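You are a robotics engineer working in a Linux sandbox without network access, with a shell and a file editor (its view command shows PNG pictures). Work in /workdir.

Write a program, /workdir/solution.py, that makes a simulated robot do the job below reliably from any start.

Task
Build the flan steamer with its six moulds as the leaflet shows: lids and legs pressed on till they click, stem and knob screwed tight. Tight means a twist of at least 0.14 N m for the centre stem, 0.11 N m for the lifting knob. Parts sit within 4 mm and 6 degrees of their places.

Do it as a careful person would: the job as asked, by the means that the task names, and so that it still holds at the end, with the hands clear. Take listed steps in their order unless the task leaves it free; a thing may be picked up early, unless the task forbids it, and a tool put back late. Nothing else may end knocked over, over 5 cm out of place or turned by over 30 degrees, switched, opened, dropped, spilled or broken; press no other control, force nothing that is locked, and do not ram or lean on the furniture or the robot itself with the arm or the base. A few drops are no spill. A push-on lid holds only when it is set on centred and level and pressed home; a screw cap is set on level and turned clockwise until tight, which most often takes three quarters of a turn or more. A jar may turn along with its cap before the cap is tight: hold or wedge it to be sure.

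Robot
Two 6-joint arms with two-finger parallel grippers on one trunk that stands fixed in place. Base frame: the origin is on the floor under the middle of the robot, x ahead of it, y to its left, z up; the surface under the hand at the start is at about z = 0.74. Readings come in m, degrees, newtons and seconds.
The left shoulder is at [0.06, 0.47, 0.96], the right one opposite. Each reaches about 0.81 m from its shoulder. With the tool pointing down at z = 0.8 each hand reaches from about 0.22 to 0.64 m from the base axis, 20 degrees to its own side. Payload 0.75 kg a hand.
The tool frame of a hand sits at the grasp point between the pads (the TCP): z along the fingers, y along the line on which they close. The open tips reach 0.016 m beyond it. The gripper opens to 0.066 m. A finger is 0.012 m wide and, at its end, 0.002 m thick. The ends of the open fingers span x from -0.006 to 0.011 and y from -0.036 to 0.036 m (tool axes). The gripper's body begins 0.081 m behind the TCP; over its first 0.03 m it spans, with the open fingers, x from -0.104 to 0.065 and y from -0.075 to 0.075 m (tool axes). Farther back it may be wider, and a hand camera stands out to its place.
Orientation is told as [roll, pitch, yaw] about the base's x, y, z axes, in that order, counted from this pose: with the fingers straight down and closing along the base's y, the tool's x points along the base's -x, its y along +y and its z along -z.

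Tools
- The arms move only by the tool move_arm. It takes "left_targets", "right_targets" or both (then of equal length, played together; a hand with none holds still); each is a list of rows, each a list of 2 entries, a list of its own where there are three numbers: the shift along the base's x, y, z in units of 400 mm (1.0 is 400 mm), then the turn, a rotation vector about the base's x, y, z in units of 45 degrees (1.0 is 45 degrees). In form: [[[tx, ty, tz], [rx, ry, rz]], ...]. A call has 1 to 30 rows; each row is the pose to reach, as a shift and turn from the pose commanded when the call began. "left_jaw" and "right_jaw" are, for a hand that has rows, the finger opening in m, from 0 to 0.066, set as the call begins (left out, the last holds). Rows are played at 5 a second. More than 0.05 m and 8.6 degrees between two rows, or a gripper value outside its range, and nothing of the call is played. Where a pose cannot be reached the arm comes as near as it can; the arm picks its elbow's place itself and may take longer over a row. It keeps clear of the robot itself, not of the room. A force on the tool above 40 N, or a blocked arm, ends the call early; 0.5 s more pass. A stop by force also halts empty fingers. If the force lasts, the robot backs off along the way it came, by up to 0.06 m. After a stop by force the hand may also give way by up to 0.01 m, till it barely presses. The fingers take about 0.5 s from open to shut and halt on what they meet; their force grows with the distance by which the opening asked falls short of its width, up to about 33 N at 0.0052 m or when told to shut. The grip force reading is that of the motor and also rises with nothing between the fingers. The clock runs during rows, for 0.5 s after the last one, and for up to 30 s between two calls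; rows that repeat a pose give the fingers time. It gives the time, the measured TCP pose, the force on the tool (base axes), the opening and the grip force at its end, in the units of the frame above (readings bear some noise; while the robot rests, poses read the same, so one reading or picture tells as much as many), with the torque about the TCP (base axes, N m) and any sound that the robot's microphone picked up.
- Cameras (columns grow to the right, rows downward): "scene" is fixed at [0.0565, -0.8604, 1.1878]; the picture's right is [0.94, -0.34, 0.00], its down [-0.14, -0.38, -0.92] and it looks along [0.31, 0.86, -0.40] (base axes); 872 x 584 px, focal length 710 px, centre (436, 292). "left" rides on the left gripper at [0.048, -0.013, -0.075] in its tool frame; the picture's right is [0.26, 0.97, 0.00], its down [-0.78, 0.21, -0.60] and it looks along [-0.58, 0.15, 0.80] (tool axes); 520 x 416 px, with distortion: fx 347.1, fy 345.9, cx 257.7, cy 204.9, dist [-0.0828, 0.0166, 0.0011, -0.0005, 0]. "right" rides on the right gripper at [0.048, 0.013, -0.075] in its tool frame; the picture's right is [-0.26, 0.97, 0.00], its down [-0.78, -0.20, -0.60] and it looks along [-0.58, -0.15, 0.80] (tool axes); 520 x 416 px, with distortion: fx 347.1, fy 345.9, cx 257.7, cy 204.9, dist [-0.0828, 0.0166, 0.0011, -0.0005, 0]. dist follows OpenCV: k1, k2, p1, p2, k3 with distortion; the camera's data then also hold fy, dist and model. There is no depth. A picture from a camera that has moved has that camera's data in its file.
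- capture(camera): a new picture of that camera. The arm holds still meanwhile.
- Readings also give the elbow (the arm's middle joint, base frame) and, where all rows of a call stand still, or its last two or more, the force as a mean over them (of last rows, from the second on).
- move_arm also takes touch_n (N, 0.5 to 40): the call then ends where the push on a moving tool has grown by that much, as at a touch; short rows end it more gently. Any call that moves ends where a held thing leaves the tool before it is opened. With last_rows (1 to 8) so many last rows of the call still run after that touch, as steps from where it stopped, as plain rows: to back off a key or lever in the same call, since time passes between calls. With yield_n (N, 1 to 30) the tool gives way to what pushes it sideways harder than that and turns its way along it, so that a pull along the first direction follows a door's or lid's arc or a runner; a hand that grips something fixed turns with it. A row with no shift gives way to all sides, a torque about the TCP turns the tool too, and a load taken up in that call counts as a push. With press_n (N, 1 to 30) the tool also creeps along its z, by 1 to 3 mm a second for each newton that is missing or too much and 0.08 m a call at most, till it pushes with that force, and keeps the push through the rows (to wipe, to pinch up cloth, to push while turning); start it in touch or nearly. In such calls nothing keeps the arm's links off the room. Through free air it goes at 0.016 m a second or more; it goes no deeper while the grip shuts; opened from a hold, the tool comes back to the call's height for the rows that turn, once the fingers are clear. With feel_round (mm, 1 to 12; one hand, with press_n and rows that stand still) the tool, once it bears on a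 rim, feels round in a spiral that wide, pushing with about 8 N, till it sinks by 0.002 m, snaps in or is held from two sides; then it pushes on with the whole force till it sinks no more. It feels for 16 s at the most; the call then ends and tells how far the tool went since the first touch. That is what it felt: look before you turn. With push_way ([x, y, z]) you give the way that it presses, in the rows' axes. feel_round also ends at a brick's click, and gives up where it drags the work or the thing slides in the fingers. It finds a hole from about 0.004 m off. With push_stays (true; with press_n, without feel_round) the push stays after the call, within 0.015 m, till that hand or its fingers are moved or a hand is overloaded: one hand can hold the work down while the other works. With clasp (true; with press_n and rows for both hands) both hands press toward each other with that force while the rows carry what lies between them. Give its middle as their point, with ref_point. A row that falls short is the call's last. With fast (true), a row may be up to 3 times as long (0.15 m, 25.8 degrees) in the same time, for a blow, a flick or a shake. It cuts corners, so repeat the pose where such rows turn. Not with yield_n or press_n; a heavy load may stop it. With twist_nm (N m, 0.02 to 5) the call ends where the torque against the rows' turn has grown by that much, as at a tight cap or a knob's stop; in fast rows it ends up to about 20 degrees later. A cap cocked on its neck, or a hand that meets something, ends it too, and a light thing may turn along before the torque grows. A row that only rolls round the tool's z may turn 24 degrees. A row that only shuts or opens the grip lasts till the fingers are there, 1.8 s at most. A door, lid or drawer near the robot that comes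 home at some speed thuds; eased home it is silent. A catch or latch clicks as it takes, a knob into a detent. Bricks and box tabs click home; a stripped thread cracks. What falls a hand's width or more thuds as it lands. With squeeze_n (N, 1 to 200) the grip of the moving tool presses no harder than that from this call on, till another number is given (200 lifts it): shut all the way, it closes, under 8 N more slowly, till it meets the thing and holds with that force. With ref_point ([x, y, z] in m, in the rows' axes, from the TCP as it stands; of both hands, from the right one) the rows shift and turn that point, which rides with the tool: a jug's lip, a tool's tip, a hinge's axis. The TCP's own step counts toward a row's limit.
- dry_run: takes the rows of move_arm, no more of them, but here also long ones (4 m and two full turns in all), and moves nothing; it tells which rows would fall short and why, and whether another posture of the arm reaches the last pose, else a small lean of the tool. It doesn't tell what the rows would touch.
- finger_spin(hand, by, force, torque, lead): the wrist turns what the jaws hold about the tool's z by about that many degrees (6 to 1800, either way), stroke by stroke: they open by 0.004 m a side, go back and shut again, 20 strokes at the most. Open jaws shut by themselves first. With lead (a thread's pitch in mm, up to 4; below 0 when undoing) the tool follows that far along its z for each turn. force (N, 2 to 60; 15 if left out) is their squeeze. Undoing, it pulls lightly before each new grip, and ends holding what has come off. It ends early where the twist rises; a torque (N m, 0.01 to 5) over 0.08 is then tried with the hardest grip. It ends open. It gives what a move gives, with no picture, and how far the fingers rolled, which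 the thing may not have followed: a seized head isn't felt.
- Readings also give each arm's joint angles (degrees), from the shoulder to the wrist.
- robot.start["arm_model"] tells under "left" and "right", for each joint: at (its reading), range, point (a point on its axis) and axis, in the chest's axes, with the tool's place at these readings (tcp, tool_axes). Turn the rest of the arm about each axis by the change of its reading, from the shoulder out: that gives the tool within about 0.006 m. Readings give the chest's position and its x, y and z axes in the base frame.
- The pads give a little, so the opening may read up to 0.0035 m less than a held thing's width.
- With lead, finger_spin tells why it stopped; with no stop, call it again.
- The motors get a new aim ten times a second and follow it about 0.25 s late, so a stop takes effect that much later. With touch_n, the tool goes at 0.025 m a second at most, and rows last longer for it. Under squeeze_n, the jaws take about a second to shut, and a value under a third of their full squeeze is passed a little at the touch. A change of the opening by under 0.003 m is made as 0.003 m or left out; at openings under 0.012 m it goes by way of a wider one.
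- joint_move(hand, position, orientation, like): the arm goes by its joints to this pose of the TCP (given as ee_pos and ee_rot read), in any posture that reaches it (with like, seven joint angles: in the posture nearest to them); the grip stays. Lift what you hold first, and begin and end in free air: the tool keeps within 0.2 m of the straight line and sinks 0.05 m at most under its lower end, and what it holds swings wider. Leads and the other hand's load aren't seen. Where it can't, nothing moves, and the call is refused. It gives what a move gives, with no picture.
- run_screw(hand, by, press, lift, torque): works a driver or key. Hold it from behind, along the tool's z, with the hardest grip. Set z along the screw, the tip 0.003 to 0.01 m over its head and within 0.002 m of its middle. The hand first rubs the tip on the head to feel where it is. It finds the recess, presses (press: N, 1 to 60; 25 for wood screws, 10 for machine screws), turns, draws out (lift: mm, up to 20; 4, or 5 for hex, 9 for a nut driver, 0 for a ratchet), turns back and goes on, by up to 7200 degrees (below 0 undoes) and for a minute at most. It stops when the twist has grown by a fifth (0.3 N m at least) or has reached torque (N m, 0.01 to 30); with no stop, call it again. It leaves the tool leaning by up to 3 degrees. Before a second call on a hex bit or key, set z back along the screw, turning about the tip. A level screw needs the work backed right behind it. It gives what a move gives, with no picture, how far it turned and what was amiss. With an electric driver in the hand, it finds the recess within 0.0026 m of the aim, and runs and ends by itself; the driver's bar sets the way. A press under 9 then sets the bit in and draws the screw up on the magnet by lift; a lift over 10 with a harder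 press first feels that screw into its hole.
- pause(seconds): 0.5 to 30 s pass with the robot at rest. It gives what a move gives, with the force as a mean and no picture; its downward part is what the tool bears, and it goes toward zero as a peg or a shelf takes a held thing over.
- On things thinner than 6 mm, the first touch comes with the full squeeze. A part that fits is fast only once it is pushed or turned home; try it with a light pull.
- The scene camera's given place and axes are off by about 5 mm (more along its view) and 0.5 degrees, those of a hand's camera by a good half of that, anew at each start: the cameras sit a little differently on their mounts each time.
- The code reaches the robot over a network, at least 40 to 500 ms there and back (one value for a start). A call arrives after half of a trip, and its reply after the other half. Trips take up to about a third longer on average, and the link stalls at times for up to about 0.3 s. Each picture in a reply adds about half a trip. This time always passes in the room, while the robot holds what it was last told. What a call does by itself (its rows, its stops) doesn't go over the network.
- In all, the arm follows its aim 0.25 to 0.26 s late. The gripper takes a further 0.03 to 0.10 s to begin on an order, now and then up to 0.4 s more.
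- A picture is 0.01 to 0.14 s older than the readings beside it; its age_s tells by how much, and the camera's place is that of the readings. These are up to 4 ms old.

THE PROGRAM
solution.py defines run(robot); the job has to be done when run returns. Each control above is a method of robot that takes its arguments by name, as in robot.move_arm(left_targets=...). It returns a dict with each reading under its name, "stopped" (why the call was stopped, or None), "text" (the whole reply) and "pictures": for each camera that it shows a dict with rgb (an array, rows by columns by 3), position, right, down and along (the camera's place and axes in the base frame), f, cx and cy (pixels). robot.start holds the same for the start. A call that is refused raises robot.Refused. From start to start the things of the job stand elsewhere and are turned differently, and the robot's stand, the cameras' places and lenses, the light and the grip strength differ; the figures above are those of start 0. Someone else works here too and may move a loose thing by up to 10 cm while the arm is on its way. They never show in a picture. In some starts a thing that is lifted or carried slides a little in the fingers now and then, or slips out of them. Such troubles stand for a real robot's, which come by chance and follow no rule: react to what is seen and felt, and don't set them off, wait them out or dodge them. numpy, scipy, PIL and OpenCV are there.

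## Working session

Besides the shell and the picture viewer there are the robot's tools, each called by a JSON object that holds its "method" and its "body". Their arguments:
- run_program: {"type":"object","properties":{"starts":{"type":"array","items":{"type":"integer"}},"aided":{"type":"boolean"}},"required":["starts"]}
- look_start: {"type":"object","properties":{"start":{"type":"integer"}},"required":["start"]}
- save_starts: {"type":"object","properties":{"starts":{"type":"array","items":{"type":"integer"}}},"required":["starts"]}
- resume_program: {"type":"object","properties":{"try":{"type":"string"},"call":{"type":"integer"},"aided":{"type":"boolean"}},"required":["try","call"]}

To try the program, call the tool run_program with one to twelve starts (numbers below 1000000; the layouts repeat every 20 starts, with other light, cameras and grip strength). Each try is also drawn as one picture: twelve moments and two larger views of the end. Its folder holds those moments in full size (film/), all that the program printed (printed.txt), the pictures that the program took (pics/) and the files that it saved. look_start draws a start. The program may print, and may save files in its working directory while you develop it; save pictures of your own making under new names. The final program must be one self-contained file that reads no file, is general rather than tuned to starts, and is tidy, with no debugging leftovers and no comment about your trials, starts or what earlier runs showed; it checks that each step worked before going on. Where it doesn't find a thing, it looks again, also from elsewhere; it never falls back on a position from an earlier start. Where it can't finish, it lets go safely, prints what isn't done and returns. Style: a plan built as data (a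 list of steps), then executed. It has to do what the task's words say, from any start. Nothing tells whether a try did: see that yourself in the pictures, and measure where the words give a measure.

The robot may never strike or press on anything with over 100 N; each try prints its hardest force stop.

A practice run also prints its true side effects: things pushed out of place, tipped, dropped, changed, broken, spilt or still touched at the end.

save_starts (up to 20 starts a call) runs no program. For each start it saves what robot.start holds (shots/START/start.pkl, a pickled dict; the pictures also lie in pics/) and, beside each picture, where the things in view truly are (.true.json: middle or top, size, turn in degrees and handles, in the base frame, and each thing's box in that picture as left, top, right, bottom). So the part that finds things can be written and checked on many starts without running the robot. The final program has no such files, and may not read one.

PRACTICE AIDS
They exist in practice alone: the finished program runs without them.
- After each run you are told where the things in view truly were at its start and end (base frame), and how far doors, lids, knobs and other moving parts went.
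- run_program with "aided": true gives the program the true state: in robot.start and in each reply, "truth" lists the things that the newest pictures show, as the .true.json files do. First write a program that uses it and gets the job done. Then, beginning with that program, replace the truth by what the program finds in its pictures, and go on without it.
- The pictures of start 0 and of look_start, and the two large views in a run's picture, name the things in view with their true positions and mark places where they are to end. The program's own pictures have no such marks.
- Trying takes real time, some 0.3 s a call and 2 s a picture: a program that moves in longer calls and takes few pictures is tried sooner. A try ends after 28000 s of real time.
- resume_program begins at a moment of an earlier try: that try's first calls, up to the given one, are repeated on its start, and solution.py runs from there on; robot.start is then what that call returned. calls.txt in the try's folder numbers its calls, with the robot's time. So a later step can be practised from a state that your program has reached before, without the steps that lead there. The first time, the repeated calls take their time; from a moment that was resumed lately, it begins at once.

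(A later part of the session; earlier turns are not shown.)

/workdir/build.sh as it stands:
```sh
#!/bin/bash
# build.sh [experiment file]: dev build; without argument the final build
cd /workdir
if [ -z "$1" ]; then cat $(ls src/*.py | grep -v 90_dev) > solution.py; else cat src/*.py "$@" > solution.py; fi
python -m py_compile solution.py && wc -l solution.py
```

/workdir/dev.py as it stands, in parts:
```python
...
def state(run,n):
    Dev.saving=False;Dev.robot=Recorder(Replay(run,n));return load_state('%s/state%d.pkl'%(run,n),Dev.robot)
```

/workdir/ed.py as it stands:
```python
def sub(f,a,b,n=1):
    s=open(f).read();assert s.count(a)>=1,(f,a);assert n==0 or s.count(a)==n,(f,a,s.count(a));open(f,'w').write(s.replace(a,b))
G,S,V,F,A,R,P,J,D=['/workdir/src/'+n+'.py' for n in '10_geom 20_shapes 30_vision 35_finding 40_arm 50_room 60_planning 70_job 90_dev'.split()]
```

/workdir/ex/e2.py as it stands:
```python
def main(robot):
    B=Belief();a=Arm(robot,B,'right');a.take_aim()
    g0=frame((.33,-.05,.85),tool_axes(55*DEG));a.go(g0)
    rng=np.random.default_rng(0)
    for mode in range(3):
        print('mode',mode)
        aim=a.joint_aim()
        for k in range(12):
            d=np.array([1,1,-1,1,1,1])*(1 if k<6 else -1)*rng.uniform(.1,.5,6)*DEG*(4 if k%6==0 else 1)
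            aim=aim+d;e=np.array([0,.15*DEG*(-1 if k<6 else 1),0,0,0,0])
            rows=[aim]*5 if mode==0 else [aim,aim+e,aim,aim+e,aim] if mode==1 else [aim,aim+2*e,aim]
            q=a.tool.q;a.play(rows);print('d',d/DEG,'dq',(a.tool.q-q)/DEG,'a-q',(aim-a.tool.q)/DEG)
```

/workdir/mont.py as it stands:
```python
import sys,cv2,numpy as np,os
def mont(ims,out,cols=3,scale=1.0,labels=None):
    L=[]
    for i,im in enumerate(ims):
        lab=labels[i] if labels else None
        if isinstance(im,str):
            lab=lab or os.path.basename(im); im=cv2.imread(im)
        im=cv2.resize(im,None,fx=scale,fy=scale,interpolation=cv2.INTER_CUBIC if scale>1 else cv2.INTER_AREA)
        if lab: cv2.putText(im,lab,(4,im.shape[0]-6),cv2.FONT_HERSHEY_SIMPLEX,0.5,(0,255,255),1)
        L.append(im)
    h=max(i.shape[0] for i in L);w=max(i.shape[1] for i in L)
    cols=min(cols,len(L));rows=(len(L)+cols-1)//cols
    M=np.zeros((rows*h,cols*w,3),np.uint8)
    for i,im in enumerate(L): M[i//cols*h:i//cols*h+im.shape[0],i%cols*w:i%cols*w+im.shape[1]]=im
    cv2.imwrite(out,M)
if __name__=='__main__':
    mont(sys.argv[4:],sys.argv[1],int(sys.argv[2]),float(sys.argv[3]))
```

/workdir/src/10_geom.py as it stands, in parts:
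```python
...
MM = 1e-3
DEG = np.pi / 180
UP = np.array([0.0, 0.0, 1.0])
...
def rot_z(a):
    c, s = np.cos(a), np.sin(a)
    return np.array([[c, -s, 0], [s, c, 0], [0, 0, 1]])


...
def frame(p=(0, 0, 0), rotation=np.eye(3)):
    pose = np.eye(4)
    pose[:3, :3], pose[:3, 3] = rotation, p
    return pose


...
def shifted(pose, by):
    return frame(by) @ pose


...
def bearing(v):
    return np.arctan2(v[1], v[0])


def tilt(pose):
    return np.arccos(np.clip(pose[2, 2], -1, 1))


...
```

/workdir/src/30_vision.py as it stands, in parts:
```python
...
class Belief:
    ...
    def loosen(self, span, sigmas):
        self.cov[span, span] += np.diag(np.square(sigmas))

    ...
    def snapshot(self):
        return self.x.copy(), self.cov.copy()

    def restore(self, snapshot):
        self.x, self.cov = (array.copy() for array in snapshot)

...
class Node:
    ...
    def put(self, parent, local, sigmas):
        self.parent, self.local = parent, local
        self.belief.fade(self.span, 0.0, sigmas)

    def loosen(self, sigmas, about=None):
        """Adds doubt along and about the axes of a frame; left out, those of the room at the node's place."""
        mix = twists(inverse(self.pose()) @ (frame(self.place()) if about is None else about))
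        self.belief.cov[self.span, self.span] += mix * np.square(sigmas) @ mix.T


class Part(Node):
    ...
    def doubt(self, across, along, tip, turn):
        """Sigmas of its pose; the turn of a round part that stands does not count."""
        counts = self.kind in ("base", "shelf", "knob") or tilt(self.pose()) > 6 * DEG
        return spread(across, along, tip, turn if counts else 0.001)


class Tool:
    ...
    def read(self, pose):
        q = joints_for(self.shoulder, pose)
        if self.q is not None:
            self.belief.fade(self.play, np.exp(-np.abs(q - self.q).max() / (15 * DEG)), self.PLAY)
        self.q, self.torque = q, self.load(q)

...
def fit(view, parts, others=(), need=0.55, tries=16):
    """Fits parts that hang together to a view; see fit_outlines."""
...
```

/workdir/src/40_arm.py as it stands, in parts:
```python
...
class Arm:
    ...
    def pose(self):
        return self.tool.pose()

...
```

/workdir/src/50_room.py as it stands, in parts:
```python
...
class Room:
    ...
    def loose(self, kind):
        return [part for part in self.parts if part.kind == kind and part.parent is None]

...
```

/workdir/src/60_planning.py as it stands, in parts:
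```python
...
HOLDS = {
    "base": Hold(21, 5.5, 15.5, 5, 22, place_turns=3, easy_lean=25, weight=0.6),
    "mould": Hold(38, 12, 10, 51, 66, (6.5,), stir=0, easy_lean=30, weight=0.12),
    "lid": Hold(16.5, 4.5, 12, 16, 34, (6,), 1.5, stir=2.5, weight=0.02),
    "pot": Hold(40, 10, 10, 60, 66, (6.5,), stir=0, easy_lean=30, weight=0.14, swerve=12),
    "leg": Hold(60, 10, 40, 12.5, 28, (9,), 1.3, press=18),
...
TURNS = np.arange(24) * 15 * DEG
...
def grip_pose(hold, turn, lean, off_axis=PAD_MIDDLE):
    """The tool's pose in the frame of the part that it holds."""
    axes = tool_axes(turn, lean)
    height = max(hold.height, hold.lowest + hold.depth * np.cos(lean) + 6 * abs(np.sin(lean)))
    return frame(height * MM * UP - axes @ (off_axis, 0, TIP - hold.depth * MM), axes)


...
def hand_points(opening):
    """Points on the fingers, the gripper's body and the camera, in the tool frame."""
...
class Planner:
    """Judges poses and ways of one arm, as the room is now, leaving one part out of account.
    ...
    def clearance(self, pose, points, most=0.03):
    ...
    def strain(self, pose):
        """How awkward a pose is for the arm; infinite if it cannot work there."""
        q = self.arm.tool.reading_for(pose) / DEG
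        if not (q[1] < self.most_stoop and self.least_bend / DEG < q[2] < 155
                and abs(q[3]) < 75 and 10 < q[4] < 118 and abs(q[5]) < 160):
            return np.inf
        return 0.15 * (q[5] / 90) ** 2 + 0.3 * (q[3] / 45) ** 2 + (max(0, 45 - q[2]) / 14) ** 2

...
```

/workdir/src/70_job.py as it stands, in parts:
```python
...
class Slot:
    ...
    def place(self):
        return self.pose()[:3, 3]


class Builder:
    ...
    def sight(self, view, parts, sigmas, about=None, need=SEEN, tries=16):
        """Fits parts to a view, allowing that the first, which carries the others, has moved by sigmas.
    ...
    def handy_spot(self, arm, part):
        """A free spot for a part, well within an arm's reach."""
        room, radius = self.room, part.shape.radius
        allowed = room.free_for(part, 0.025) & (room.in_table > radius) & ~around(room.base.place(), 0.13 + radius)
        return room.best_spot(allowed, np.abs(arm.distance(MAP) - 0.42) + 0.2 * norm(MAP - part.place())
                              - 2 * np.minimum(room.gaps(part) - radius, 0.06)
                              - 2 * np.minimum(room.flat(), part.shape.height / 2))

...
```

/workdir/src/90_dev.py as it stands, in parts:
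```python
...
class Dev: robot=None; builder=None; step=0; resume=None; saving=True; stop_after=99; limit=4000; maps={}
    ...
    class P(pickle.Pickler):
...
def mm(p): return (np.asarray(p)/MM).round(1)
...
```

```bash
cd /workdir; grep -v "sight" runs/069_start127/log.txt | head -30 | cut -c1-200; cat src/90_dev.py; cat ex/dropm.py ex/r.py
```

```text
 658    0s ===== inspect steamer cpu 1
inspect steamer: a mould is no longer on the shelf
 665 1229s ===== put_on pot cpu 20
 665 1229s SEARCH pot [ 274.  -118.4  744. ]
put_on pot: there is no way to take a pot to its place
put_on pot: there is no way to take a pot to its place
put_on pot: there is no way to take a pot to its place
put_on pot: there is no way to take a pot to its place
put_on pot: there is no way to take a pot to its place
put_on pot: there is no way to take a pot to its place
put_on pot: there is no way to take a pot to its place
put_on pot: there is no way to take a pot to its place
put_on pot: there is no way to take a pot to its place
put_on pot: there is no way to take a pot to its place
put_on pot: there is no way to take a pot to its place
put_on pot: there is no way to take a pot to its place
Stopped: 12 attempts failed. Not done: put_on pot, put_on mould, put_on lid, put_on knob, tighten knob, inspect steamer
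 720 1523s END cpu 203
# ---------------------------------------------------------------- DEV ONLY
import pickle, time, traceback, os, functools
np.set_printoptions(precision=1,suppress=True,linewidth=190)
class Recorder:
    def __init__(s, robot):
        s.robot=robot; s.start=robot.start; s.Refused=robot.Refused; s.log=[]; s.n=0; s.t=0; s.truth=None; s.first=0
    def __getattr__(s, name):
        def call(**kw):
            r=getattr(s.robot,name)(**kw); s.n+=1; s.t=r.get('t',s.t)
            q=dict(r); q['pictures']={c:{**p,'rgb':cv2.imencode('.webp',np.asarray(p['rgb']),[cv2.IMWRITE_WEBP_QUALITY,90])[1]} for c,p in r.get('pictures',{}).items()}
            s.log.append((name,dict(kw),q))
            extra=[l for l in r['text'].split('\n') if not l.startswith(('t:','left_','right_','chest','taken')) and "joints allow" not in l and not l.startswith("stops so far")]
            if extra or r['stopped']: print('  #%d'%s.n,name,'STOP' if r['stopped'] else '',r['stopped'] or '',' | '.join(extra)[:200])
            return r
        return call
    def save(s):
        pickle.dump(({**s.start,'pictures':{}},s.log,s.first),open('rec.pkl','wb'))
def draw(view,parts,others=None,k=1,crop=None,flip=True):
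    im=cv2.resize(np.ascontiguousarray(view.rgb[...,::-1]),None,fx=k,fy=k,interpolation=cv2.INTER_CUBIC);U=[]
    for c in cv2.findContours((view.clear<.5).astype(np.uint8),cv2.RETR_LIST,cv2.CHAIN_APPROX_SIMPLE)[0]: cv2.polylines(im,[(c*k).astype(np.int32)],True,(0,0,160))
    for p in parts:
        o=outline(view,p,parts if others is None else others,3.0)
        if len(o[0])==0: continue
        uv=(view.project(apply(p.pose(),o[0]))+.5)*k-.5;U.append(uv)
        for u in uv.round().astype(int):
            if 0<=u[0]<im.shape[1] and 0<=u[1]<im.shape[0]: im[u[1]:u[1]+1+(k>2),u[0]:u[0]+1+(k>2)]=(0,255,0)
    if crop and U:
        U=np.vstack(U);c=(U.min(0)+U.max(0))/2
        im=cv2.getRectSubPix(im,crop,(float(round(c[0])),float(round(c[1]))))
    return im[::-1,::-1].copy() if flip else im
class Dev: robot=None; builder=None; step=0; resume=None; saving=True; stop_after=99; limit=4000; maps={}
def _ids():
    d={id(v):('g',k) for k,v in globals().items() if isinstance(v,type) and v.__module__==Arm.__module__}
    d.update({id(v):('s',k) for k,v in SHAPES.items()}); d[id(Dev.robot)]=('r',0)
    r=Dev.builder.room
    if True: d[id(r.in_tray)]=('m',0); d[id(r.in_table)]=('m',1)
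    return d
def save_state():
    if not Dev.saving: return
    ids=_ids()
    class P(pickle.Pickler):
        def persistent_id(s,o): return ids.get(id(o))
    r=Dev.builder.room
    if r.in_tray is not None and not os.path.exists('maps.pkl'): pickle.dump((r.in_tray,r.in_table),open('maps.pkl','wb'))
    with open('state%d.pkl'%Dev.robot.n,'wb') as f: P(f).dump((Dev.builder,Dev.step,Dev.robot.n))
def load_state(path,robot):
    maps=pickle.load(open(os.path.dirname(path)+'/maps.pkl','rb'))
    class U(pickle.Unpickler):
        def persistent_load(s,i): return {'g':lambda:globals()[i[1]],'s':lambda:SHAPES[i[1]],'r':lambda:robot,'m':lambda:maps[i[1]]}[i[0]]()
    Dev.builder,Dev.step,robot.n=U(open(path,'rb')).load(); robot.first=robot.n
    Dev.builder.room.__dict__.setdefault('pins',[])
    return Dev.builder
def say(*a): print('%4d %4.0fs'%(Dev.robot.n,Dev.robot.t),*a,flush=True)
def hook(cls,name,before=None,after=None):
    f=getattr(cls,name)
    @functools.wraps(f)
    def g(*a,**k):
        if before and Dev.robot: before(*a,**k)
        r=f(*a,**k)
        if after and Dev.robot: after(r,*a,**k)
        return r
    setattr(cls,name,g)
def mm(p): return (np.asarray(p)/MM).round(1)
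def grip_text(part,grip):
    a=(part.pose()@grip)[:3,:3];yaw=bearing(a[:,1])-np.pi/2
    return 'yaw %.0f lean %.0f'%(wrap(yaw)/DEG,np.arcsin(a[:,2]@rot_z(yaw)[:,0])/DEG)
def _step(b,step):
    Dev.step=([i for i,s in enumerate(PLAN) if s is step]+[-1])[0]; say('=====',step.action,step.kind,'cpu %.0f'%time.process_time())
    if Dev.step>Dev.stop_after: raise Trouble('dev stop')
    if Dev.step: save_state()
def _look(v,arm):
    v.n=Dev.robot.n
    if Dev.robot.t>Dev.limit: raise KeyboardInterrupt
def _sight(r,b,view,parts,sig,*a,**k):
    say('   sight',parts[0].kind,len(parts),'s%.1f'%(sig[0]/MM),None if r is None else '%.2f'%r,mm(parts[0].relative()[:3,3]))
    if Dev.saving: cv2.imwrite('v%04d.jpg'%view.n,draw(view,[p for p in b.room.parts if p in parts or p is b.arm.load or p.rides_on(b.room.base)],b.room.parts))
def _parts(r,b,*a):
    for k in COUNTS: print('   ',k,*[(p.place()[:2]/MM).round().astype(int) for p in b.room.parts if p.kind==k])
    print('    lost',[p.kind for p in b.room.lost],'leaflet',mm(b.room.leaflet[0][:2,3]),'%.0f %.2f'%(bearing(b.room.leaflet[0][:,0])/DEG,b.room.leaflet[1]))
hook(Builder,'__init__',after=lambda r,b,*a:setattr(Dev,'builder',b))
hook(Builder,'carry_out',_step)
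hook(Arm,'look',after=_look)
hook(Builder,'sight',after=_sight)
hook(Builder,'survey',after=_parts)
hook(Builder,'fetch',lambda b,*a:save_state())
hook(Builder,'search',lambda b,kind,spots:say('SEARCH',kind,mm(spots[0]) if len(spots) else None))
hook(Builder,'take',lambda b,part,grip:say('take',part.kind,b.arm.hand,mm(part.place()),grip_text(part,grip),'LIES %.0f tilt %.0f grip %.0f'%(bearing(part.pose()[:,2])/DEG,tilt(part.pose())/DEG,180-tilt(grip)/DEG) if part.lies() else ''))
hook(Builder,'close_on',after=lambda r,b,h:say('  closed %.1f'%(b.arm.width/MM)))
hook(Builder,'insert',lambda b,slot:say(' insert',mm(slot.place()),grip_text(b.arm.load,inverse(b.arm.load.relative()))),
     lambda r,b,slot:say('  in',mm(b.arm.load.place()-slot.place()),'tilt %.1f'%(tilt(b.arm.load.pose())/DEG),'push %.1f'%b.arm.push))
hook(Builder,'set_down',lambda b,spot:say(' set_down',mm(spot[:3,3]),'tilt %.0f'%(tilt(spot)/DEG)))
hook(Arm,'settle',after=lambda r,a,pose,point,*k:say('  settled',mm(apply(a.pose(),point)-apply(pose,point)),'q',(a.tool.q/DEG).round().astype(int)))
hook(Arm,'sink',after=lambda r,a,poses,point:say('  sunk',mm(apply(a.pose(),point)-apply(poses[-1],point)),'push %.1f'%a.push))
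hook(Arm,'bear_down',after=lambda r,a,force,*k:force and say('   bear %d push %.1f'%(force,a.push),mm(a.pose()[:3,3])))
hook(Arm,'roll',after=lambda r,a,by,*k,**kw:say('   roll %.0f q6 %.0f twist %.2f push %.0f z %.1f'%(by/DEG,a.tool.q[5]/DEG,a.twist,a.push,a.pose()[2,3]/MM)))
hook(Builder,'check_seated',after=lambda r,b,part,local:say('  seated',mm((inverse(local)@part.relative())[:3,3])))
final_run=run
def run(robot):
    Dev.robot=robot=Recorder(robot)
    with open('log.txt','w') as f, contextlib.redirect_stdout(f):
        try:
            if Dev.resume:
                b=load_state(Dev.resume,robot)
                todo=REPAIR if Dev.step<0 else PLAN[Dev.step:]
                import types
                types.FunctionType(final_run.__code__,{**globals(),'PLAN':todo,'Builder':lambda r:b})(robot)
            else: final_run(robot)
        except BaseException: traceback.print_exc(file=f)
        say('END cpu %.0f'%time.process_time())
    L=[l[:90] for l in open('log.txt').read().splitlines() if not l.startswith(' ') and not l[:1].isdigit()]
    print('\n'.join(L if len(L)<8 else L[:4]+['...%d'%len(L)]+L[-3:]))
    if Dev.saving: robot.save()
# ---- experiment: let a mould fall on its side now and then
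class X: kind='mould'; ways=[]
_fetch=Builder.fetch
def fetch(b,kind,slots):
    if kind==X.kind and X.ways and not any(p.lies() for p in b.room.loose(kind)) and not any(p.kind==kind for p in b.room.lost):
        yaw,up,where=X.ways.pop(0)
        part,arm=b.choices(kind)[0]
        planner=Planner(b.room,arm,part,True);grip=None
        spot=b.handy_spot(arm,part) if where is None else frame(part.place())
        for more in (0,30,-30,60,-60,90,-90,120,-120,150,-150,180):
            laid=shifted(spot@lying(kind,(yaw+more)*DEG),up*MM*UP)
            if (grip:=planner.best_grip(part,part.pose(),laid)) is not None: break
        say('DROP toward',yaw+more,up,mm(spot[:3,3]))
        b.use(arm);b.take(part,grip)
        b.travel(laid@b.turn_for(laid)@inverse(part.relative()))
        arm.set_jaw(.066,6);arm.go(shifted(arm.pose(),.05*UP),free=False);arm.set_jaw(0)
        raise Trouble('a part slipped out')
    return _fetch(b,kind,slots)
Builder.fetch=fetch
Dev.resume='/workdir/runs/053_start127/state658.pkl'; Dev.limit=3500
```

```bash
cd /workdir; cat > u6.py <<'E'
from dev import *
b=state('runs/069_start127',673);Dev.robot=None;room=b.room
for p in room.parts: print(p.kind,mm(p.place()),'tilt %.0f'%(tilt(p.pose())/DEG),'bear %.0f'%(bearing(p.pose()[:,2])/DEG),p.parent.kind if isinstance(p.parent,Part) else p.parent)
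part=room.loose('pot')[0]
hold=HOLDS['pot']._replace(depth=HOLDS['pot'].width/5)
pts=hand_points(hold.opening*MM)
for arm in b.arms:
    pl=Planner(room,arm,part,True)
    print(arm.hand,'spot',mm(b.handy_spot(arm,part)[:3,3]))
    for lean in (-135,-120,-105,-90,-75,-60,-45,45,60,75,90,105,120,135):
        row=[]
        for k in range(24):
            g=grip_pose(hold,TURNS[k],lean*DEG);P=part.pose()@g
            if abs(P[2,1])*hold.opening<.6*hold.width and P[2,2]<-.3:
                s=pl.strain(P)
                row.append('%d:%s/%.0f'%(k,'inf' if s==np.inf else '%.1f'%s,pl.clearance(P,pts,.02)/MM))
        print(lean,*row)
E
python u6.py 2>&1 | cut -c1-200
```

```text
base [296.7 -18.3 737.9] tilt 1 bear 137 None
shelf [296.1 -17.6 819.6] tilt 1 bear 128 base
lid [244.6 -18.7 786.7] tilt 1 bear 147 mould
lid [322.7 -62.5 787.7] tilt 1 bear 160 mould
lid [322.2  28.  858.6] tilt 1 bear 159 mould
lid [322.2  27.6 787.2] tilt 1 bear -179 mould
lid [244.  -17.8 858.5] tilt 0 bear 112 mould
mould [244.9 -18.2 750.8] tilt 1 bear 129 base
mould [322.3  27.9 822.6] tilt 0 bear 132 shelf
mould [322.2  27.3 751. ] tilt 1 bear 153 base
mould [243.5 -17.8 822.4] tilt 1 bear 118 shelf
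mould [322.7 -63.2 751.6] tilt 1 bear 137 base
stem [296.5 -18.  752.7] tilt 1 bear -166 base
knob [298.2 -17.7 900.6] tilt 1 bear -149 stem
leg [262.   40.5 750.3] tilt 0 bear 154 base
leg [262.7 -77.3 751.5] tilt 0 bear 125 base
leg [364.7 -17.3 752.1] tilt 1 bear 162 base
pot [ 275.6 -103.7  759.5] tilt 77 bear -134 None
right spot [ 386. -206.  744.]
-135 10:0.1/-50 11:0.0/-33 12:0.0/-24 13:inf/-33 14:inf/-50
-120 10:0.1/-22 11:0.0/-24 12:0.0/-23 13:0.0/-24 14:0.0/-25
-105 10:0.1/-15 11:0.0/-19 12:0.0/-23 13:0.0/-24 14:0.1/-24
-90 10:0.2/-3 11:0.1/-17 12:0.0/-23 13:0.0/-25 14:0.1/-27
-75 10:0.4/-3 11:0.1/-8 12:0.0/-9 13:0.1/-25 14:0.2/-39
-60 10:inf/-3 11:0.3/-1 12:0.1/-13 13:0.3/-34 14:0.5/-44
-45 10:inf/-10 11:inf/-21 12:inf/-38 13:inf/-43 14:inf/-54
45 0:inf/-62 1:inf/-63 2:inf/-74 22:inf/-38 23:inf/-46
60 0:0.5/-27 1:0.6/-46 2:0.7/-65 22:inf/-14 23:0.7/-20
75 0:inf/-8 1:0.5/-16 2:0.5/-39 22:0.7/-2 23:inf/-0
90 0:inf/-23 1:0.5/-26 2:0.5/-29 22:0.6/-4 23:inf/-1
105 0:inf/-23 1:inf/-24 2:0.5/-23 22:inf/-9 23:inf/-13
120 0:inf/-23 1:inf/-24 2:0.5/-24 22:inf/-22 23:inf/-20
135 0:inf/-24 1:inf/-26 2:inf/-28 22:inf/-26 23:inf/-26
left spot [330. 148. 744.]
-135 10:inf/-50 11:inf/-33 12:0.7/-24 13:0.9/-33 14:inf/-50
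-120 10:inf/-22 11:inf/-24 12:0.4/-23 13:0.5/-24 14:inf/-25
-105 10:inf/-15 11:inf/-19 12:0.6/-23 13:0.3/-24 14:0.3/-24
-90 10:inf/-3 11:inf/-17 12:inf/-23 13:0.2/-25 14:0.4/-27
-75 10:inf/-3 11:inf/-8 12:inf/-9 13:0.6/-25 14:0.5/-39
-60 10:inf/-3 11:inf/-1 12:inf/-13 13:inf/-34 14:1.0/-44
-45 10:inf/-10 11:inf/-21 12:inf/-38 13:inf/-43 14:inf/-54
45 0:inf/-62 1:inf/-63 2:inf/-74 22:inf/-38 23:inf/-46
60 0:inf/-27 1:inf/-46 2:inf/-65 22:inf/-14 23:inf/-20
75 0:inf/-8 1:0.7/-16 2:0.2/-39 22:inf/-2 23:inf/-0
90 0:inf/-23 1:0.1/-26 2:0.1/-29 22:inf/-4 23:inf/-1
105 0:0.6/-23 1:0.3/-24 2:0.4/-23 22:inf/-9 23:inf/-13
120 0:0.5/-23 1:0.7/-24 2:inf/-24 22:inf/-22 23:inf/-20
135 0:0.8/-24 1:1.2/-26 2:inf/-28 22:inf/-26 23:inf/-26
```

View /workdir/runs/069_start127/film.png

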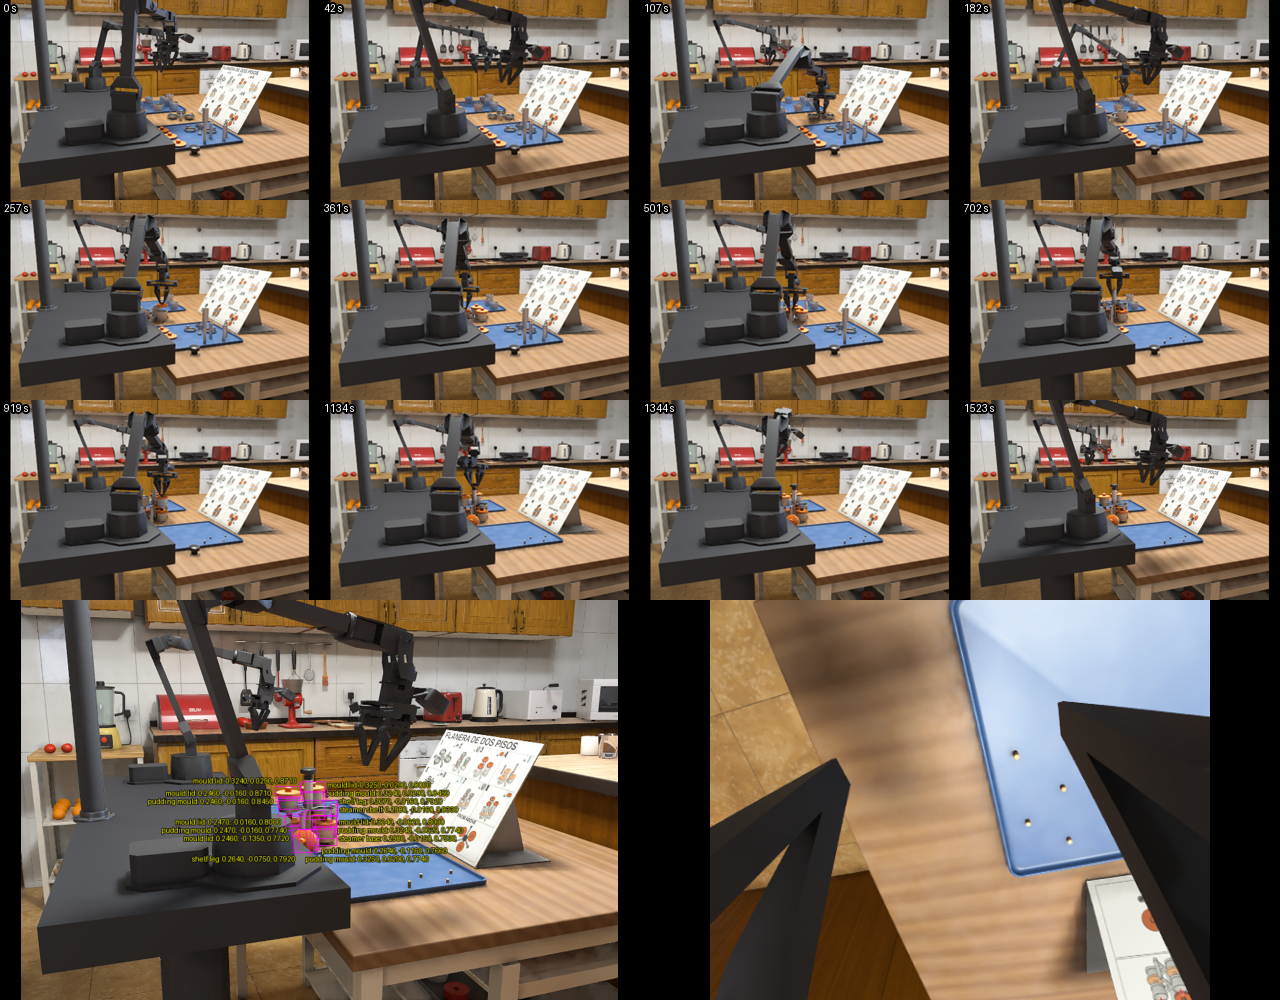

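```bash
cd /workdir; mkdir -p old/pot_wip && cp src/*.py old/pot_wip/; diff old/v66/70_job.py src/70_job.py; diff old/v66/10_geom.py src/10_geom.py; diff old/v66/40_arm.py src/40_arm.py; cat e1.py | head -50
```

```text
378c378,379
<             self.travel(planner.within_reach(goal(hold.entries[0] + 22)))
---
>             outward = rot_z(bearing(slot.place() - self.room.base.place())) @ (hold.swerve * MM, 0, 0)
>             self.travel(planner.within_reach(shifted(goal(hold.entries[0] + 22), outward)))
466c467,470
<         steamer = self.room.steamer()
---
>         """The step's empty places, as long as there are parts for them."""
>         room, steamer = self.room, self.room.steamer()
>         if not any(part.kind == step.kind and part not in steamer for part in room.parts + room.lost):
>             return []
469,470c473,474
<         return [slot for slot in slots
<                 if not any(part.kind == step.kind and norm(part.place() - slot.place()) < 0.012 for part in steamer)]
---
>         return [slot for slot in slots if not any(
>             part.parent is slot.carrier and norm(part.place() - slot.place()) < 0.012 for part in steamer)]
545,548c549,555
<     def inspect(self, step):
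<         """Looks from several sides whether every part is still in its place."""
<         shares = {}
<         for pose in Planner(self.room, self.arm).viewpoints(self.room.base.place() + 0.09 * UP, 0.3)[:3]:
---
>     def inspect(self, step=None):
>         """Looks from several sides whether the moulds on the shelf, which nothing holds down, are still there."""
>         room, shares = self.room, {}
>         shelf = next(part for part in room.parts + room.lost if part.kind == "shelf")
>         tops = [next((lid for lid in room.parts if lid.parent is mould), mould)
>                 for mould in room.parts if mould.parent is shelf]
>         for pose in Planner(room, self.arm).viewpoints(room.base.place() + 0.09 * UP, 0.3)[:3] if tops else ():
552,556c559,567
<             for part in self.room.steamer():
<                 if (share := self.sight(view, [part], np.zeros(6), need=1)) is not None:
<                     shares[part] = max(share, shares.get(part, 0))
<         if missing := [part.kind for part, share in shares.items() if share < 0.25]:
<             raise DeadEnd(f"not in place any more: {', '.join(missing)}")
---
>             for top in tops if (self.sight(view, [shelf], np.zeros(6), need=1) or 0) > 0.3 else ():
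>                 if (share := self.sight(view, [top], np.zeros(6), need=1)) is not None:
>                     shares[top] = max(share, shares.get(top, 0))
>         if len(shares) < len(tops):
>             raise Trouble("the moulds on the shelf were not seen")
>         if fallen := [top for top in tops if shares[top] < 0.4]:
>             for top in fallen:
>                 room.forget_mould(top)
>             raise Setback("a mould is no longer on the shelf")
561c572,573
<         """Frees the hand, so that the part in work is taken anew, and finds what has just been lost."""
---
>         """Frees the hand, so that the part in work is taken anew, and finds what has just been lost.
>         If the trouble lasts, it checks what has been built."""
575a588,589
>         if self.attempt % 3 == 1 and not arm.load:
>             self.inspect()
609c623
< PLAN = [
---
> LOWER_TIER = [
617a632,633
> ]
> UPPER_TIER = [
623a640,641
> PLAN = LOWER_TIER + UPPER_TIER
> REPAIR = [UPPER_TIER[0]._replace(kind="pot")] + UPPER_TIER  # after a mould has fallen off the shelf
627c645
<     builder, to_do = Builder(robot), list(PLAN)
---
>     builder, to_do, repairs = Builder(robot), list(PLAN), 0
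630,631c648,655
<             builder.carry_out(to_do[0])
<             to_do.pop(0)
---
>             try:
>                 builder.carry_out(to_do[0])
>                 to_do.pop(0)
>             except Setback as setback:
>                 print(f"{to_do[0].action} {to_do[0].kind}: {setback}")
>                 to_do, repairs = list(REPAIR), repairs + 1
>                 if repairs > 3:
>                     raise
15a16,19
> class Setback(Exception):
>     """Steps that were done have come undone."""
> 
> 
from dev import *
def measure(run,x,y,yaw):
    B=Belief();Z=np.zeros(6)
    def add(kind,parent,p):
        q=Part(B,kind,np.eye(4),Z);q.put(parent,frame(np.multiply(p,MM)),spread(.4,.3,.2,.001));parts.append(q);return q
    base=Part(B,'base',frame((x,y,.74),rot_z((yaw+90)*DEG)),spread(.3,.1,.01,.5));parts=[base]
    shelf=add('shelf',base,81*UP);stem=add('stem',base,14.4*UP)
    for s in SEATS:
        add('lid',add('mould',base,s+13.6*UP),36*UP);add('lid',add('mould',shelf,s+3.6*UP),36*UP)
    for p in PEGS: add('leg',base,p+13*UP)
    knob=add('knob',stem,147*UP);views=[]
    for f in sorted(glob.glob(run+'/pics/*.png'),key=lambda f:int(os.path.basename(f).split('_')[0]))[-3:]:
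        pic=json.load(open(f[:-4]+'.json'));pic['rgb']=cv2.imread(f)[...,::-1].copy()
        cam=Node(B,Node(B,None,picture_pose(pic),Z),np.eye(4),spread(8,8,3,3));v=View(pic,cam,0)
        if (fit(v,parts[:-1],parts,.4,300) or 0)>.4: views.append(v)
    known=B.snapshot();res=[]
    for t in range(0,45,5):
        knob.put(stem,frame(.147*UP,rot_z(t*DEG)),spread(.5,3,.5,3))
        sh=[fit(v,[knob],parts,.3,30) or 0 for v in views];res.append((np.mean(sh),knob.relative()));B.restore(known)
    sh,rel=max(res,key=lambda r:r[0])
    worst=min((max(s),p.kind) for p in parts[:-1] if (s:=[r for v in views if (r:=fit(v,[p],parts,1.1,1)) is not None]))
    row=[]
    for d in (0,8,15,22):
        knob.put(stem,rel@frame(rotation=rot_z(d*DEG)),Z);row.append(max(fit(v,[knob],parts,1.1,1) or 0 for v in views))
    print(run[-3:],len(views),'knob share %.2f'%sh,'off',mm(rel[:3,3]-.147*UP),'worst other %.2f %s'%worst,'share at turn error 0/8/15/22:',np.round(row,2).tolist(),flush=True)
E={146:(.36,-.021,-91),147:(.298,-.017,-91),148:(.358,.025,-93),149:(.3,-.027,-91),150:(.299,-.022,-90),151:(.311,-.023,-89),152:(.301,-.049,-90),153:(.305,-.024,-89),154:(.297,-.025,-95),155:(.305,-.025,-91),156:(.361,-.047,-90),157:(.358,.027,-88)}
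if __name__=='__main__':
    for s,e in E.items(): measure('runs/066_start%d'%s,*e)
```

```bash
cd /workdir; cp old/v66/[0-9]*.py src/; ./build.sh; cmp solution.py old/v66/solution.py && echo same; sed -n '/^def fit/,/^def [a-z]/p' src/30_vision.py; grep -n "def doubt" -A6 src/*.py; ls runs/066_start149 runs/066_start149/pics | tail -8; cat runs/066_start149/printed.txt
```

```text
1965 solution.py
same
def fit(view, parts, others=(), need=0.55, tries=16):
    """Fits parts that hang together to a view; see fit_outlines."""
    def outlines():
        seen = {part: outline(view, part, others) for part in parts}
        return {part: o for part, o in seen.items() if o[2].sum() > 8}

    return fit_outlines(view, outlines, need, tries)


def fit_outlines(view, outlines, need, tries):
src/30_vision.py:186:    def doubt(self, across, along, tip, turn):
src/30_vision.py-187-        """Sigmas of its pose; the turn of a round part that stands does not count."""
src/30_vision.py-188-        counts = self.kind in ("base", "shelf", "knob") or tilt(self.pose()) > 6 * DEG
src/30_vision.py-189-        return spread(across, along, tip, turn if counts else 0.001)
src/30_vision.py-190-
src/30_vision.py-191-
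src/30_vision.py-192-class Tool:
686_right.json
686_right.png
706_right.json
706_right.png
708_right.json
708_right.png
710_right.json
710_right.png
Stopped: not in place any more: knob. Not done: inspect steamer
```

```bash
cd /workdir; cat src/10_geom.py src/20_shapes.py
```

```text
"""Builds the two-tier flan steamer with both arms.

The parts are found and followed by fitting their edges to the pictures. The same fit learns how
far the arms truly are from their readings. The job itself is the list PLAN at the end.
"""
import contextlib
import functools
import itertools
from typing import NamedTuple

import cv2
import numpy as np
from scipy.spatial.transform import Rotation

MM = 1e-3
DEG = np.pi / 180
UP = np.array([0.0, 0.0, 1.0])
TABLE_Z = 0.74
TRAY_Z = 0.744


# ---------------------------------------------------------------- frames

def rot_x(a):
    c, s = np.cos(a), np.sin(a)
    return np.array([[1, 0, 0], [0, c, -s], [0, s, c]])


def rot_y(a):
    c, s = np.cos(a), np.sin(a)
    return np.array([[c, 0, s], [0, 1, 0], [-s, 0, c]])


def rot_z(a):
    c, s = np.cos(a), np.sin(a)
    return np.array([[c, -s, 0], [s, c, 0], [0, 0, 1]])


def rot_exp(vector):
    return cv2.Rodrigues(np.array(vector, float))[0]


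def rot_log(matrix):
    return Rotation.from_matrix(matrix).as_rotvec()


def frame(p=(0, 0, 0), rotation=np.eye(3)):
    pose = np.eye(4)
    pose[:3, :3], pose[:3, 3] = rotation, p
    return pose


def inverse(pose):
    return frame(-pose[:3, 3] @ pose[:3, :3], pose[:3, :3].T)


def apply(pose, points):
    return np.asarray(points) @ pose[:3, :3].T + pose[:3, 3]


def shifted(pose, by):
    return frame(by) @ pose


def norm(v):
    return np.linalg.norm(v, axis=-1)


def wrap(angle, period=2 * np.pi):
    return (angle + period / 2) % period - period / 2


def bearing(v):
    return np.arctan2(v[1], v[0])


def tilt(pose):
    return np.arccos(np.clip(pose[2, 2], -1, 1))


def twists(pose):
    """Twists about the base origin for shifts along and turns about a frame's own axes."""
    axes = pose[:3, :3]
    return np.block([[axes, np.cross(pose[:3, 3], axes.T).T], [np.zeros((3, 3)), axes]])


def cross(a, b):
    return a[..., [1, 2, 0]] * b[..., [2, 0, 1]] - a[..., [2, 0, 1]] * b[..., [1, 2, 0]]


def small_move(x):
    return frame(x[:3], rot_exp(x[3:]))


# ---------------------------------------------------------------- arm geometry

SIDE = {"left": -1, "right": 1}
UPPER_ARM = np.array([0.05955, 0.0, 0.3])
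FOREARM = 0.3
HAND = 0.1997
FINGERS_DOWN = np.diag([-1.0, 1.0, -1.0])


def tool_axes(yaw, lean=0.0):
    """Fingers down, closing level, camera looking along yaw; lean swings the tips that way."""
    return rot_z(yaw) @ rot_y(-lean) @ FINGERS_DOWN


def forward(shoulder, q):
    """The tool's pose, and each joint's axis and a point on it."""
    waist = rot_z(q[0])
    elbow = shoulder + waist @ rot_y(q[1]) @ UPPER_ARM
    fore = waist @ rot_y(q[1] + q[2] - np.pi / 2) @ rot_x(q[3])
    wrist = elbow + fore[:, 0] * FOREARM
    hand = fore @ rot_y(q[4]) @ rot_x(q[5])
    axes = np.array([UP, waist[:, 1], waist[:, 1], fore[:, 0], fore[:, 1], hand[:, 0]])
    points = np.array([shoulder, shoulder, elbow, wrist, wrist, wrist])
    return frame(wrist + hand[:, 0] * HAND, hand @ rot_y(np.pi / 2)), axes, points


def joints_for(shoulder, pose):
    """Joint angles for a tool pose, elbow up; the arm is straight where the pose is out of reach."""
    wrist = pose[:3, 3] - pose[:3, 2] * HAND - shoulder
    upper, crook = norm(UPPER_ARM), np.arctan2(UPPER_ARM[0], UPPER_ARM[2])
    cosine = np.clip((wrist @ wrist - upper ** 2 - FOREARM ** 2) / (2 * upper * FOREARM), -1, 1)
    bend = np.arccos(cosine)
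    rise = np.arctan2(FOREARM * np.sin(bend), upper + FOREARM * cosine)
    q = [bearing(wrist), np.arctan2(norm(wrist[:2]), wrist[2]) - rise - crook, bend + crook]
    m = (rot_z(q[0]) @ rot_y(q[1] + q[2] - np.pi / 2)).T @ pose[:3, :3] @ rot_y(-np.pi / 2)
    return np.array(q + [np.arctan2(m[1, 0], -m[2, 0]), np.arccos(np.clip(m[0, 0], -1, 1)),
                         np.arctan2(m[0, 1], m[0, 2])])


# ---------------------------------------------------------------- shapes of the parts

def slices(profile):
    """Radii and heights of discs, at most 15 mm apart, that together bound a turned body."""
    found = {}
    for a, b in zip(profile, profile[1:]):
        for r, z in np.linspace(a[:2], b[:2], 2 + int(abs(b[1] - a[1]) / 15)):
            found[round(z)] = max(r, found.get(round(z), 0))
    return [(r, z) for z, r in found.items() if r > 0]


class Shape:
    """A part made of turned bodies and flat bars, given in mm with the origin under its middle.

    A body is (x, y, profile). The profile runs from the bottom up the outside and down the inside
    as (radius, height, weight); the weight says how well that corner shows as an edge.
    A bar is (bearing, from radius, to radius, half width, bottom, top). An octagon is (radius, height).
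    """

    def __init__(self, bodies, bars=(), octagons=()):
        self.octagons = MM * np.array(octagons)
        self.circles = np.array([(x * MM, y * MM, r * MM, z * MM, w)
                                 for x, y, profile in bodies for r, z, w in profile if w])
        self.bands = MM * np.array([(x, y, a[0], a[1], b[0], b[1] + 0.01 * (a[1] == b[1]))
                                    for x, y, profile in bodies for a, b in zip(profile, profile[1:])])
        self.discs = MM * np.array([(x, y, z, r) for x, y, profile in bodies for r, z in slices(profile)])
        self.bars = [(rot_z(bar[0]), *(MM * np.array(bar[1:]))) for bar in bars]
        self.radius = (norm(self.bands[:, :2]) + self.bands[:, [2, 4]].max(1)).max()
        self.height = self.bands[:, [3, 5]].max()

    def edges(self, eye, step):
        """Points, tangents and weights of the edges seen from eye, hidden ones included."""
        found = []

        def add_line(a, b, weight):
            n = max(2, int(norm(b - a) / step))
            along = (np.arange(n)[:, None] + 0.5) / n
            found.append((a + along * (b - a), np.tile((b - a) / norm(b - a), (n, 1)), np.full(n, weight)))

        for x, y, r, z, weight in self.circles:
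            n = max(10, int(2 * np.pi * r / step))
            a = np.arange(n) * 2 * np.pi / n
            found.append((np.c_[x + r * np.cos(a), y + r * np.sin(a), np.full(n, z)],
                          np.c_[-np.sin(a), np.cos(a), np.zeros(n)], np.full(n, weight)))
        for x, y, r0, z0, r1, z1 in self.bands:
            if z1 - z0 < 4 * MM:
                continue
            cosine = (r0 + (r1 - r0) * (eye[2] - z0) / (z1 - z0)) / norm(eye[:2] - (x, y))
            for sign in (-1, 1) if abs(cosine) < 0.97 else ():
                out = rot_z(bearing(eye[:2] - (x, y)) + sign * np.arccos(cosine))[:, 0]
                add_line((x, y, z0) + out * r0, (x, y, z1) + out * r1, 1.0)
        for turn, start, end, half, _, top in self.bars:
            for y in (-half, half):
                add_line(turn @ (start, y, top), turn @ (end, y, top), 1.0)
        for (r, z), k in itertools.product(self.octagons, range(8)):
            add_line(rot_z((k - 0.5) * 45 * DEG) @ (r, 0, z), rot_z((k + 0.5) * 45 * DEG) @ (r, 0, z), 1.0)
        return [np.concatenate(column) for column in zip(*found)]

    def hides(self, points, eye, skip=0.8 * MM):
        """Which of the points this part hides from eye."""
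        ray = eye - points
        ray /= norm(ray)[:, None]
        ray[np.abs(ray[:, 2]) < 1e-6, 2] = 1e-6
        x, y, r0, z0, r1, z1 = self.bands.T[:, :, None]
        t0, t1 = (z0 - points[:, 2]) / ray[:, 2], (z1 - points[:, 2]) / ray[:, 2]
        near, far = np.maximum(np.minimum(t0, t1), skip), np.maximum(t0, t1)
        slope = (r1 - r0) / (z1 - z0)
        dx, dy, r, dr = points[:, 0] - x, points[:, 1] - y, r0 + slope * (points[:, 2] - z0), slope * ray[:, 2]
        a = ray[:, 0] ** 2 + ray[:, 1] ** 2 - dr ** 2 + 1e-12
        b = dx * ray[:, 0] + dy * ray[:, 1] - r * dr
        gaps = np.array([np.hypot(dx + t * ray[:, 0], dy + t * ray[:, 1]) - (r + t * dr)
                         for t in (near, far, np.clip(-b / a, near, far))])
        hidden = ((far > near) & (gaps.min(0) < -0.02 * MM) & (gaps.max(0) > -0.02 * MM)).any(0)
        for turn, _, end, half, bottom, top in self.bars:
            for z in (bottom, top):
                t = (z - points[:, 2]) / ray[:, 2]
                hit = (points + t[:, None] * ray) @ turn
                hidden |= (t > skip) & (hit[:, 0] > 0) & (hit[:, 0] < end) & (np.abs(hit[:, 1]) < half)
        return hidden


SPOKES = [k * 120 * DEG for k in range(3)]
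PEGS = [rot_z(a) @ (68, 0, 0) for a in SPOKES]
SEATS = [rot_z(a) @ (-52, 0, 0) for a in SPOKES]


def spider(z, hub, spoke_end):
    """The base or the shelf: three seats and three spokes whose underside lies at z."""
    seat = [(0, z, 0), (26, z, 0.4), (26.1, z + 10, 1), (24, z + 10, 0), (23, z + 9, 0.4),
            (23, z + 3.6, 0.7), (0, z + 3.6, 0)]
    bodies = [(0, 0, hub)] + [(*p[:2], spoke_end) for p in PEGS] + [(*p[:2], seat) for p in SEATS]
    bars = [(a, 13, 60, 5, z, z + 3) for a in SPOKES] + [(a + np.pi, 13, 26, 5, z, z + 3) for a in SPOKES]
    return Shape(bodies, bars)


SHAPES = {
    "base": spider(10, [(0, 10, 0), (12, 10, 0), (12, 13, 0), (2.9, 13, 0.6), (2.9, 26, 0), (2, 27, 0.3), (0, 27, 0)],
                   [(0, 0, 0), (7.8, 0, 0), (7.8, 10, 0), (9, 10, 0), (9.1, 13, 1), (2.9, 13, 0.6), (2.9, 21, 0.3),
                    (2, 22, 0), (0, 22, 0)]),
    "shelf": spider(0, [(6.5, 0, 0), (11, 0, 0), (11, 3, 0.3), (11, 24, 1), (8, 24, 0), (6.5, 22.6, 0.7), (6.5, 0, 0)],
                    [(3.5, 0, 0), (9, 0, 0.5), (9, 6, 1), (5, 6, 0.4), (3.5, 4.3, 0.6), (3.5, 0, 0)]),
    "mould": Shape([(0, 0, [(0, 0, 0), (20, 0, 0), (21.7, 3, 0.4), (27, 35, 0), (27.1, 42, 1), (24.2, 42, 1),
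                            (19.2, 4.5, 0.4), (0, 4.5, 0)])]),
    "lid": Shape([(0, 0, [(0, 0, 0), (30.5, 0, 0.8), (30.5, 8, 1), (8.5, 10, 0.5), (9, 20.5, 0.6), (7.5, 22, 0),
                          (0, 22, 0)])]),
    "leg": Shape([(0, 0, [(0, 0, 0), (7, 0, 1), (7, 68, 1), (2.9, 68, 0.4), (2.9, 76, 0.3), (2, 77, 0), (0, 77, 0)])]),
    "stem": Shape([(0, 0, [(0, 0, 0), (6, 0, 1), (6, 92, 0), (11.8, 92, 1), (11.8, 144, 1), (2.8, 144, 0.4),
                           (2.8, 154, 0.3), (0, 154, 0)])]),
    "knob": Shape([(0, 0, [(0, 0, 0), (10.5, 0, 0.5), (10.5, 14.5, 0), (18.4, 14.5, 0), (18.4, 18, 0), (18.4, 21, 0),
                           (18.4, 24, 0), (0, 28, 0)])], octagons=[(20, 14.5), (20, 24)]),
}
RODS = ("stem", "leg")  # after a fall these may lean on their pins
# The parts that may topple, each with the cone on which it then lies: its radius at the foot and its slope.
FLANKS = {"stem": (11.8 * MM, 0), "leg": (7 * MM, 0), "mould": (21.2 * MM, 9.5 * DEG)}

# Corners of the near and the far finger as the right camera sees them, in mm from the pad's plane:
# the first four are its outline round the tip, the rest its mount.
FINGERS = MM * np.array([
    [(15.7, 14.3, -16.1), (9.2, 0.1, 16.6), (-1.5, 0.2, 17.2), (-20.6, 5.3, -41.4),
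     (24, 8, -39), (26, 30, -40), (16, 36, -53), (-10, 30, -60), (-22, 4, -60)],
    [(15.3, -13.3, -15.3), (8.8, 0.4, 16.5), (-1.7, 0.1, 17.1), (-17.8, -3.3, -35.2),
     (20, -1, -35), (22, -32, -33), (17, -40, -42), (-10, -30, -70), (-22, -2, -70)]])
PAD_MIDDLE = 3 * MM
PADS = frame((PAD_MIDDLE, 0, 8 * MM))
TIP = 17 * MM
```

```bash
cd /workdir; python - <<'E'
from ed import *
sub(J,"""                if (share := self.sight(view, [part], np.zeros(6), need=1)) is not None:""","""                if (share := self.sight(view, [part], part.doubt(0, 0, 0, 15), need=1)) is not None:""")
sub(J,'''"""Looks from several sides whether every part is still in its place."""''','''"""Looks from several sides whether every part is still in its place, however it is turned."""''')
E
sed -n '/^def fit_outlines/,$p' src/30_vision.py
python - <<'E'
s=open('/workdir/e1.py').read()
s=s.replace("knob.put(stem,rel@frame(rotation=rot_z(d*DEG)),Z);row.append(max(fit(v,[knob],parts,1.1,1) or 0 for v in views))",
"""knob.put(stem,rel@frame(rotation=rot_z(d*DEG)),Z);k2=B.snapshot();r=[]
        for v in views:
            knob.loosen(knob.doubt(0,0,0,15));r.append(fit(v,[knob],parts,1,16) or 0);B.restore(k2)
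        row.append(max(r))
    knob.put(stem,shifted(rel,.03*UP),Z);k2=B.snapshot();r=[]
    for v in views:
        knob.loosen(knob.doubt(0,0,0,15));r.append(fit(v,[knob],parts,1,16) or 0);B.restore(k2)
    row.append(max(r))""").replace("0/8/15/22:","0/8/15/22 | absent:")
open('/workdir/e2.py','w').write(s)
E
timeout 550 python e2.py
```

```text
def fit_outlines(view, outlines, need, tries):
    """Changes the belief only if the outlines match the view well enough.
    Gives the share of them that matched, or None if too little of them is in view."""
    belief = view.camera.belief
    prior = belief.x.copy()

    def total(seen, shares):
        return np.average([shares[p] for p in seen], weights=[seen[p][2].sum() for p in seen])

    seen = outlines()
    if sum(o[2].sum() for o in seen.values()) < 15:
        return None
    results = []
    for belief.x in search(view, seen, prior, tries):
        shares, _, surprise = refine(view, seen, prior, (4, 3, 2, 1.5))
        results.append((total(seen, shares) - 0.003 * surprise, belief.x))
    belief.x = max(results, key=lambda entry: entry[0])[1]
    seen = outlines() or seen
    shares, gain, surprise = refine(view, seen, prior, (2, 1.5, 1.5))
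    share = total(seen, shares) - 0.003 * max(0, surprise - 20)
    if share < need:
        belief.x = prior
    else:
        belief.cov = belief.cov - (gain + gain.T) / 2
    return share
146 3 knob share 0.80 off [ 0.1 -0.  -1.1] worst other 0.67 leg share at turn error 0/8/15/22 | absent: [0.84, 0.83, 0.81, 0.79, 0.11]
147 3 knob share 0.83 off [ 0.  -0.2 -1.3] worst other 0.48 leg share at turn error 0/8/15/22 | absent: [0.86, 0.86, 0.86, 0.86, 0.11]
148 3 knob share 0.75 off [ 0.1  0.2 -1.2] worst other 0.49 leg share at turn error 0/8/15/22 | absent: [0.79, 0.8, 0.8, 0.72, 0.07]
149 3 knob share 0.75 off [ 0.1  0.  -0.9] worst other 0.59 leg share at turn error 0/8/15/22 | absent: [0.78, 0.77, 0.77, 0.75, 0.1]
150 3 knob share 0.80 off [ 0.3 -0.1 -1.3] worst other 0.56 leg share at turn error 0/8/15/22 | absent: [0.81, 0.86, 0.85, 0.79, 0.1]
151 3 knob share 0.82 off [ 0.2  0.1 -0.9] worst other 0.65 base share at turn error 0/8/15/22 | absent: [0.83, 0.84, 0.84, 0.8, 0.12]
152 3 knob share 0.82 off [ 0.3 -0.2 -1. ] worst other 0.46 leg share at turn error 0/8/15/22 | absent: [0.86, 0.87, 0.85, 0.76, 0.09]
153 3 knob share 0.82 off [ 0.3 -0.1 -1.2] worst other 0.45 leg share at turn error 0/8/15/22 | absent: [0.83, 0.81, 0.82, 0.81, 0.08]
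154 3 knob share 0.85 off [ 0.4 -0.1 -0.7] worst other 0.59 stem share at turn error 0/8/15/22 | absent: [0.86, 0.82, 0.82, 0.68, 0.08]
155 3 knob share 0.79 off [ 0.2 -0.4 -1.2] worst other 0.29 leg share at turn error 0/8/15/22 | absent: [0.85, 0.86, 0.85, 0.81, 0.08]
156 3 knob share 0.80 off [ 0.3 -0.3 -0.9] worst other 0.58 leg share at turn error 0/8/15/22 | absent: [0.81, 0.81, 0.83, 0.81, 0.12]
157 3 knob share 0.81 off [ 0.1  0.4 -1.2] worst other 0.53 stem share at turn error 0/8/15/22 | absent: [0.89, 0.86, 0.87, 0.84, 0.1]
```

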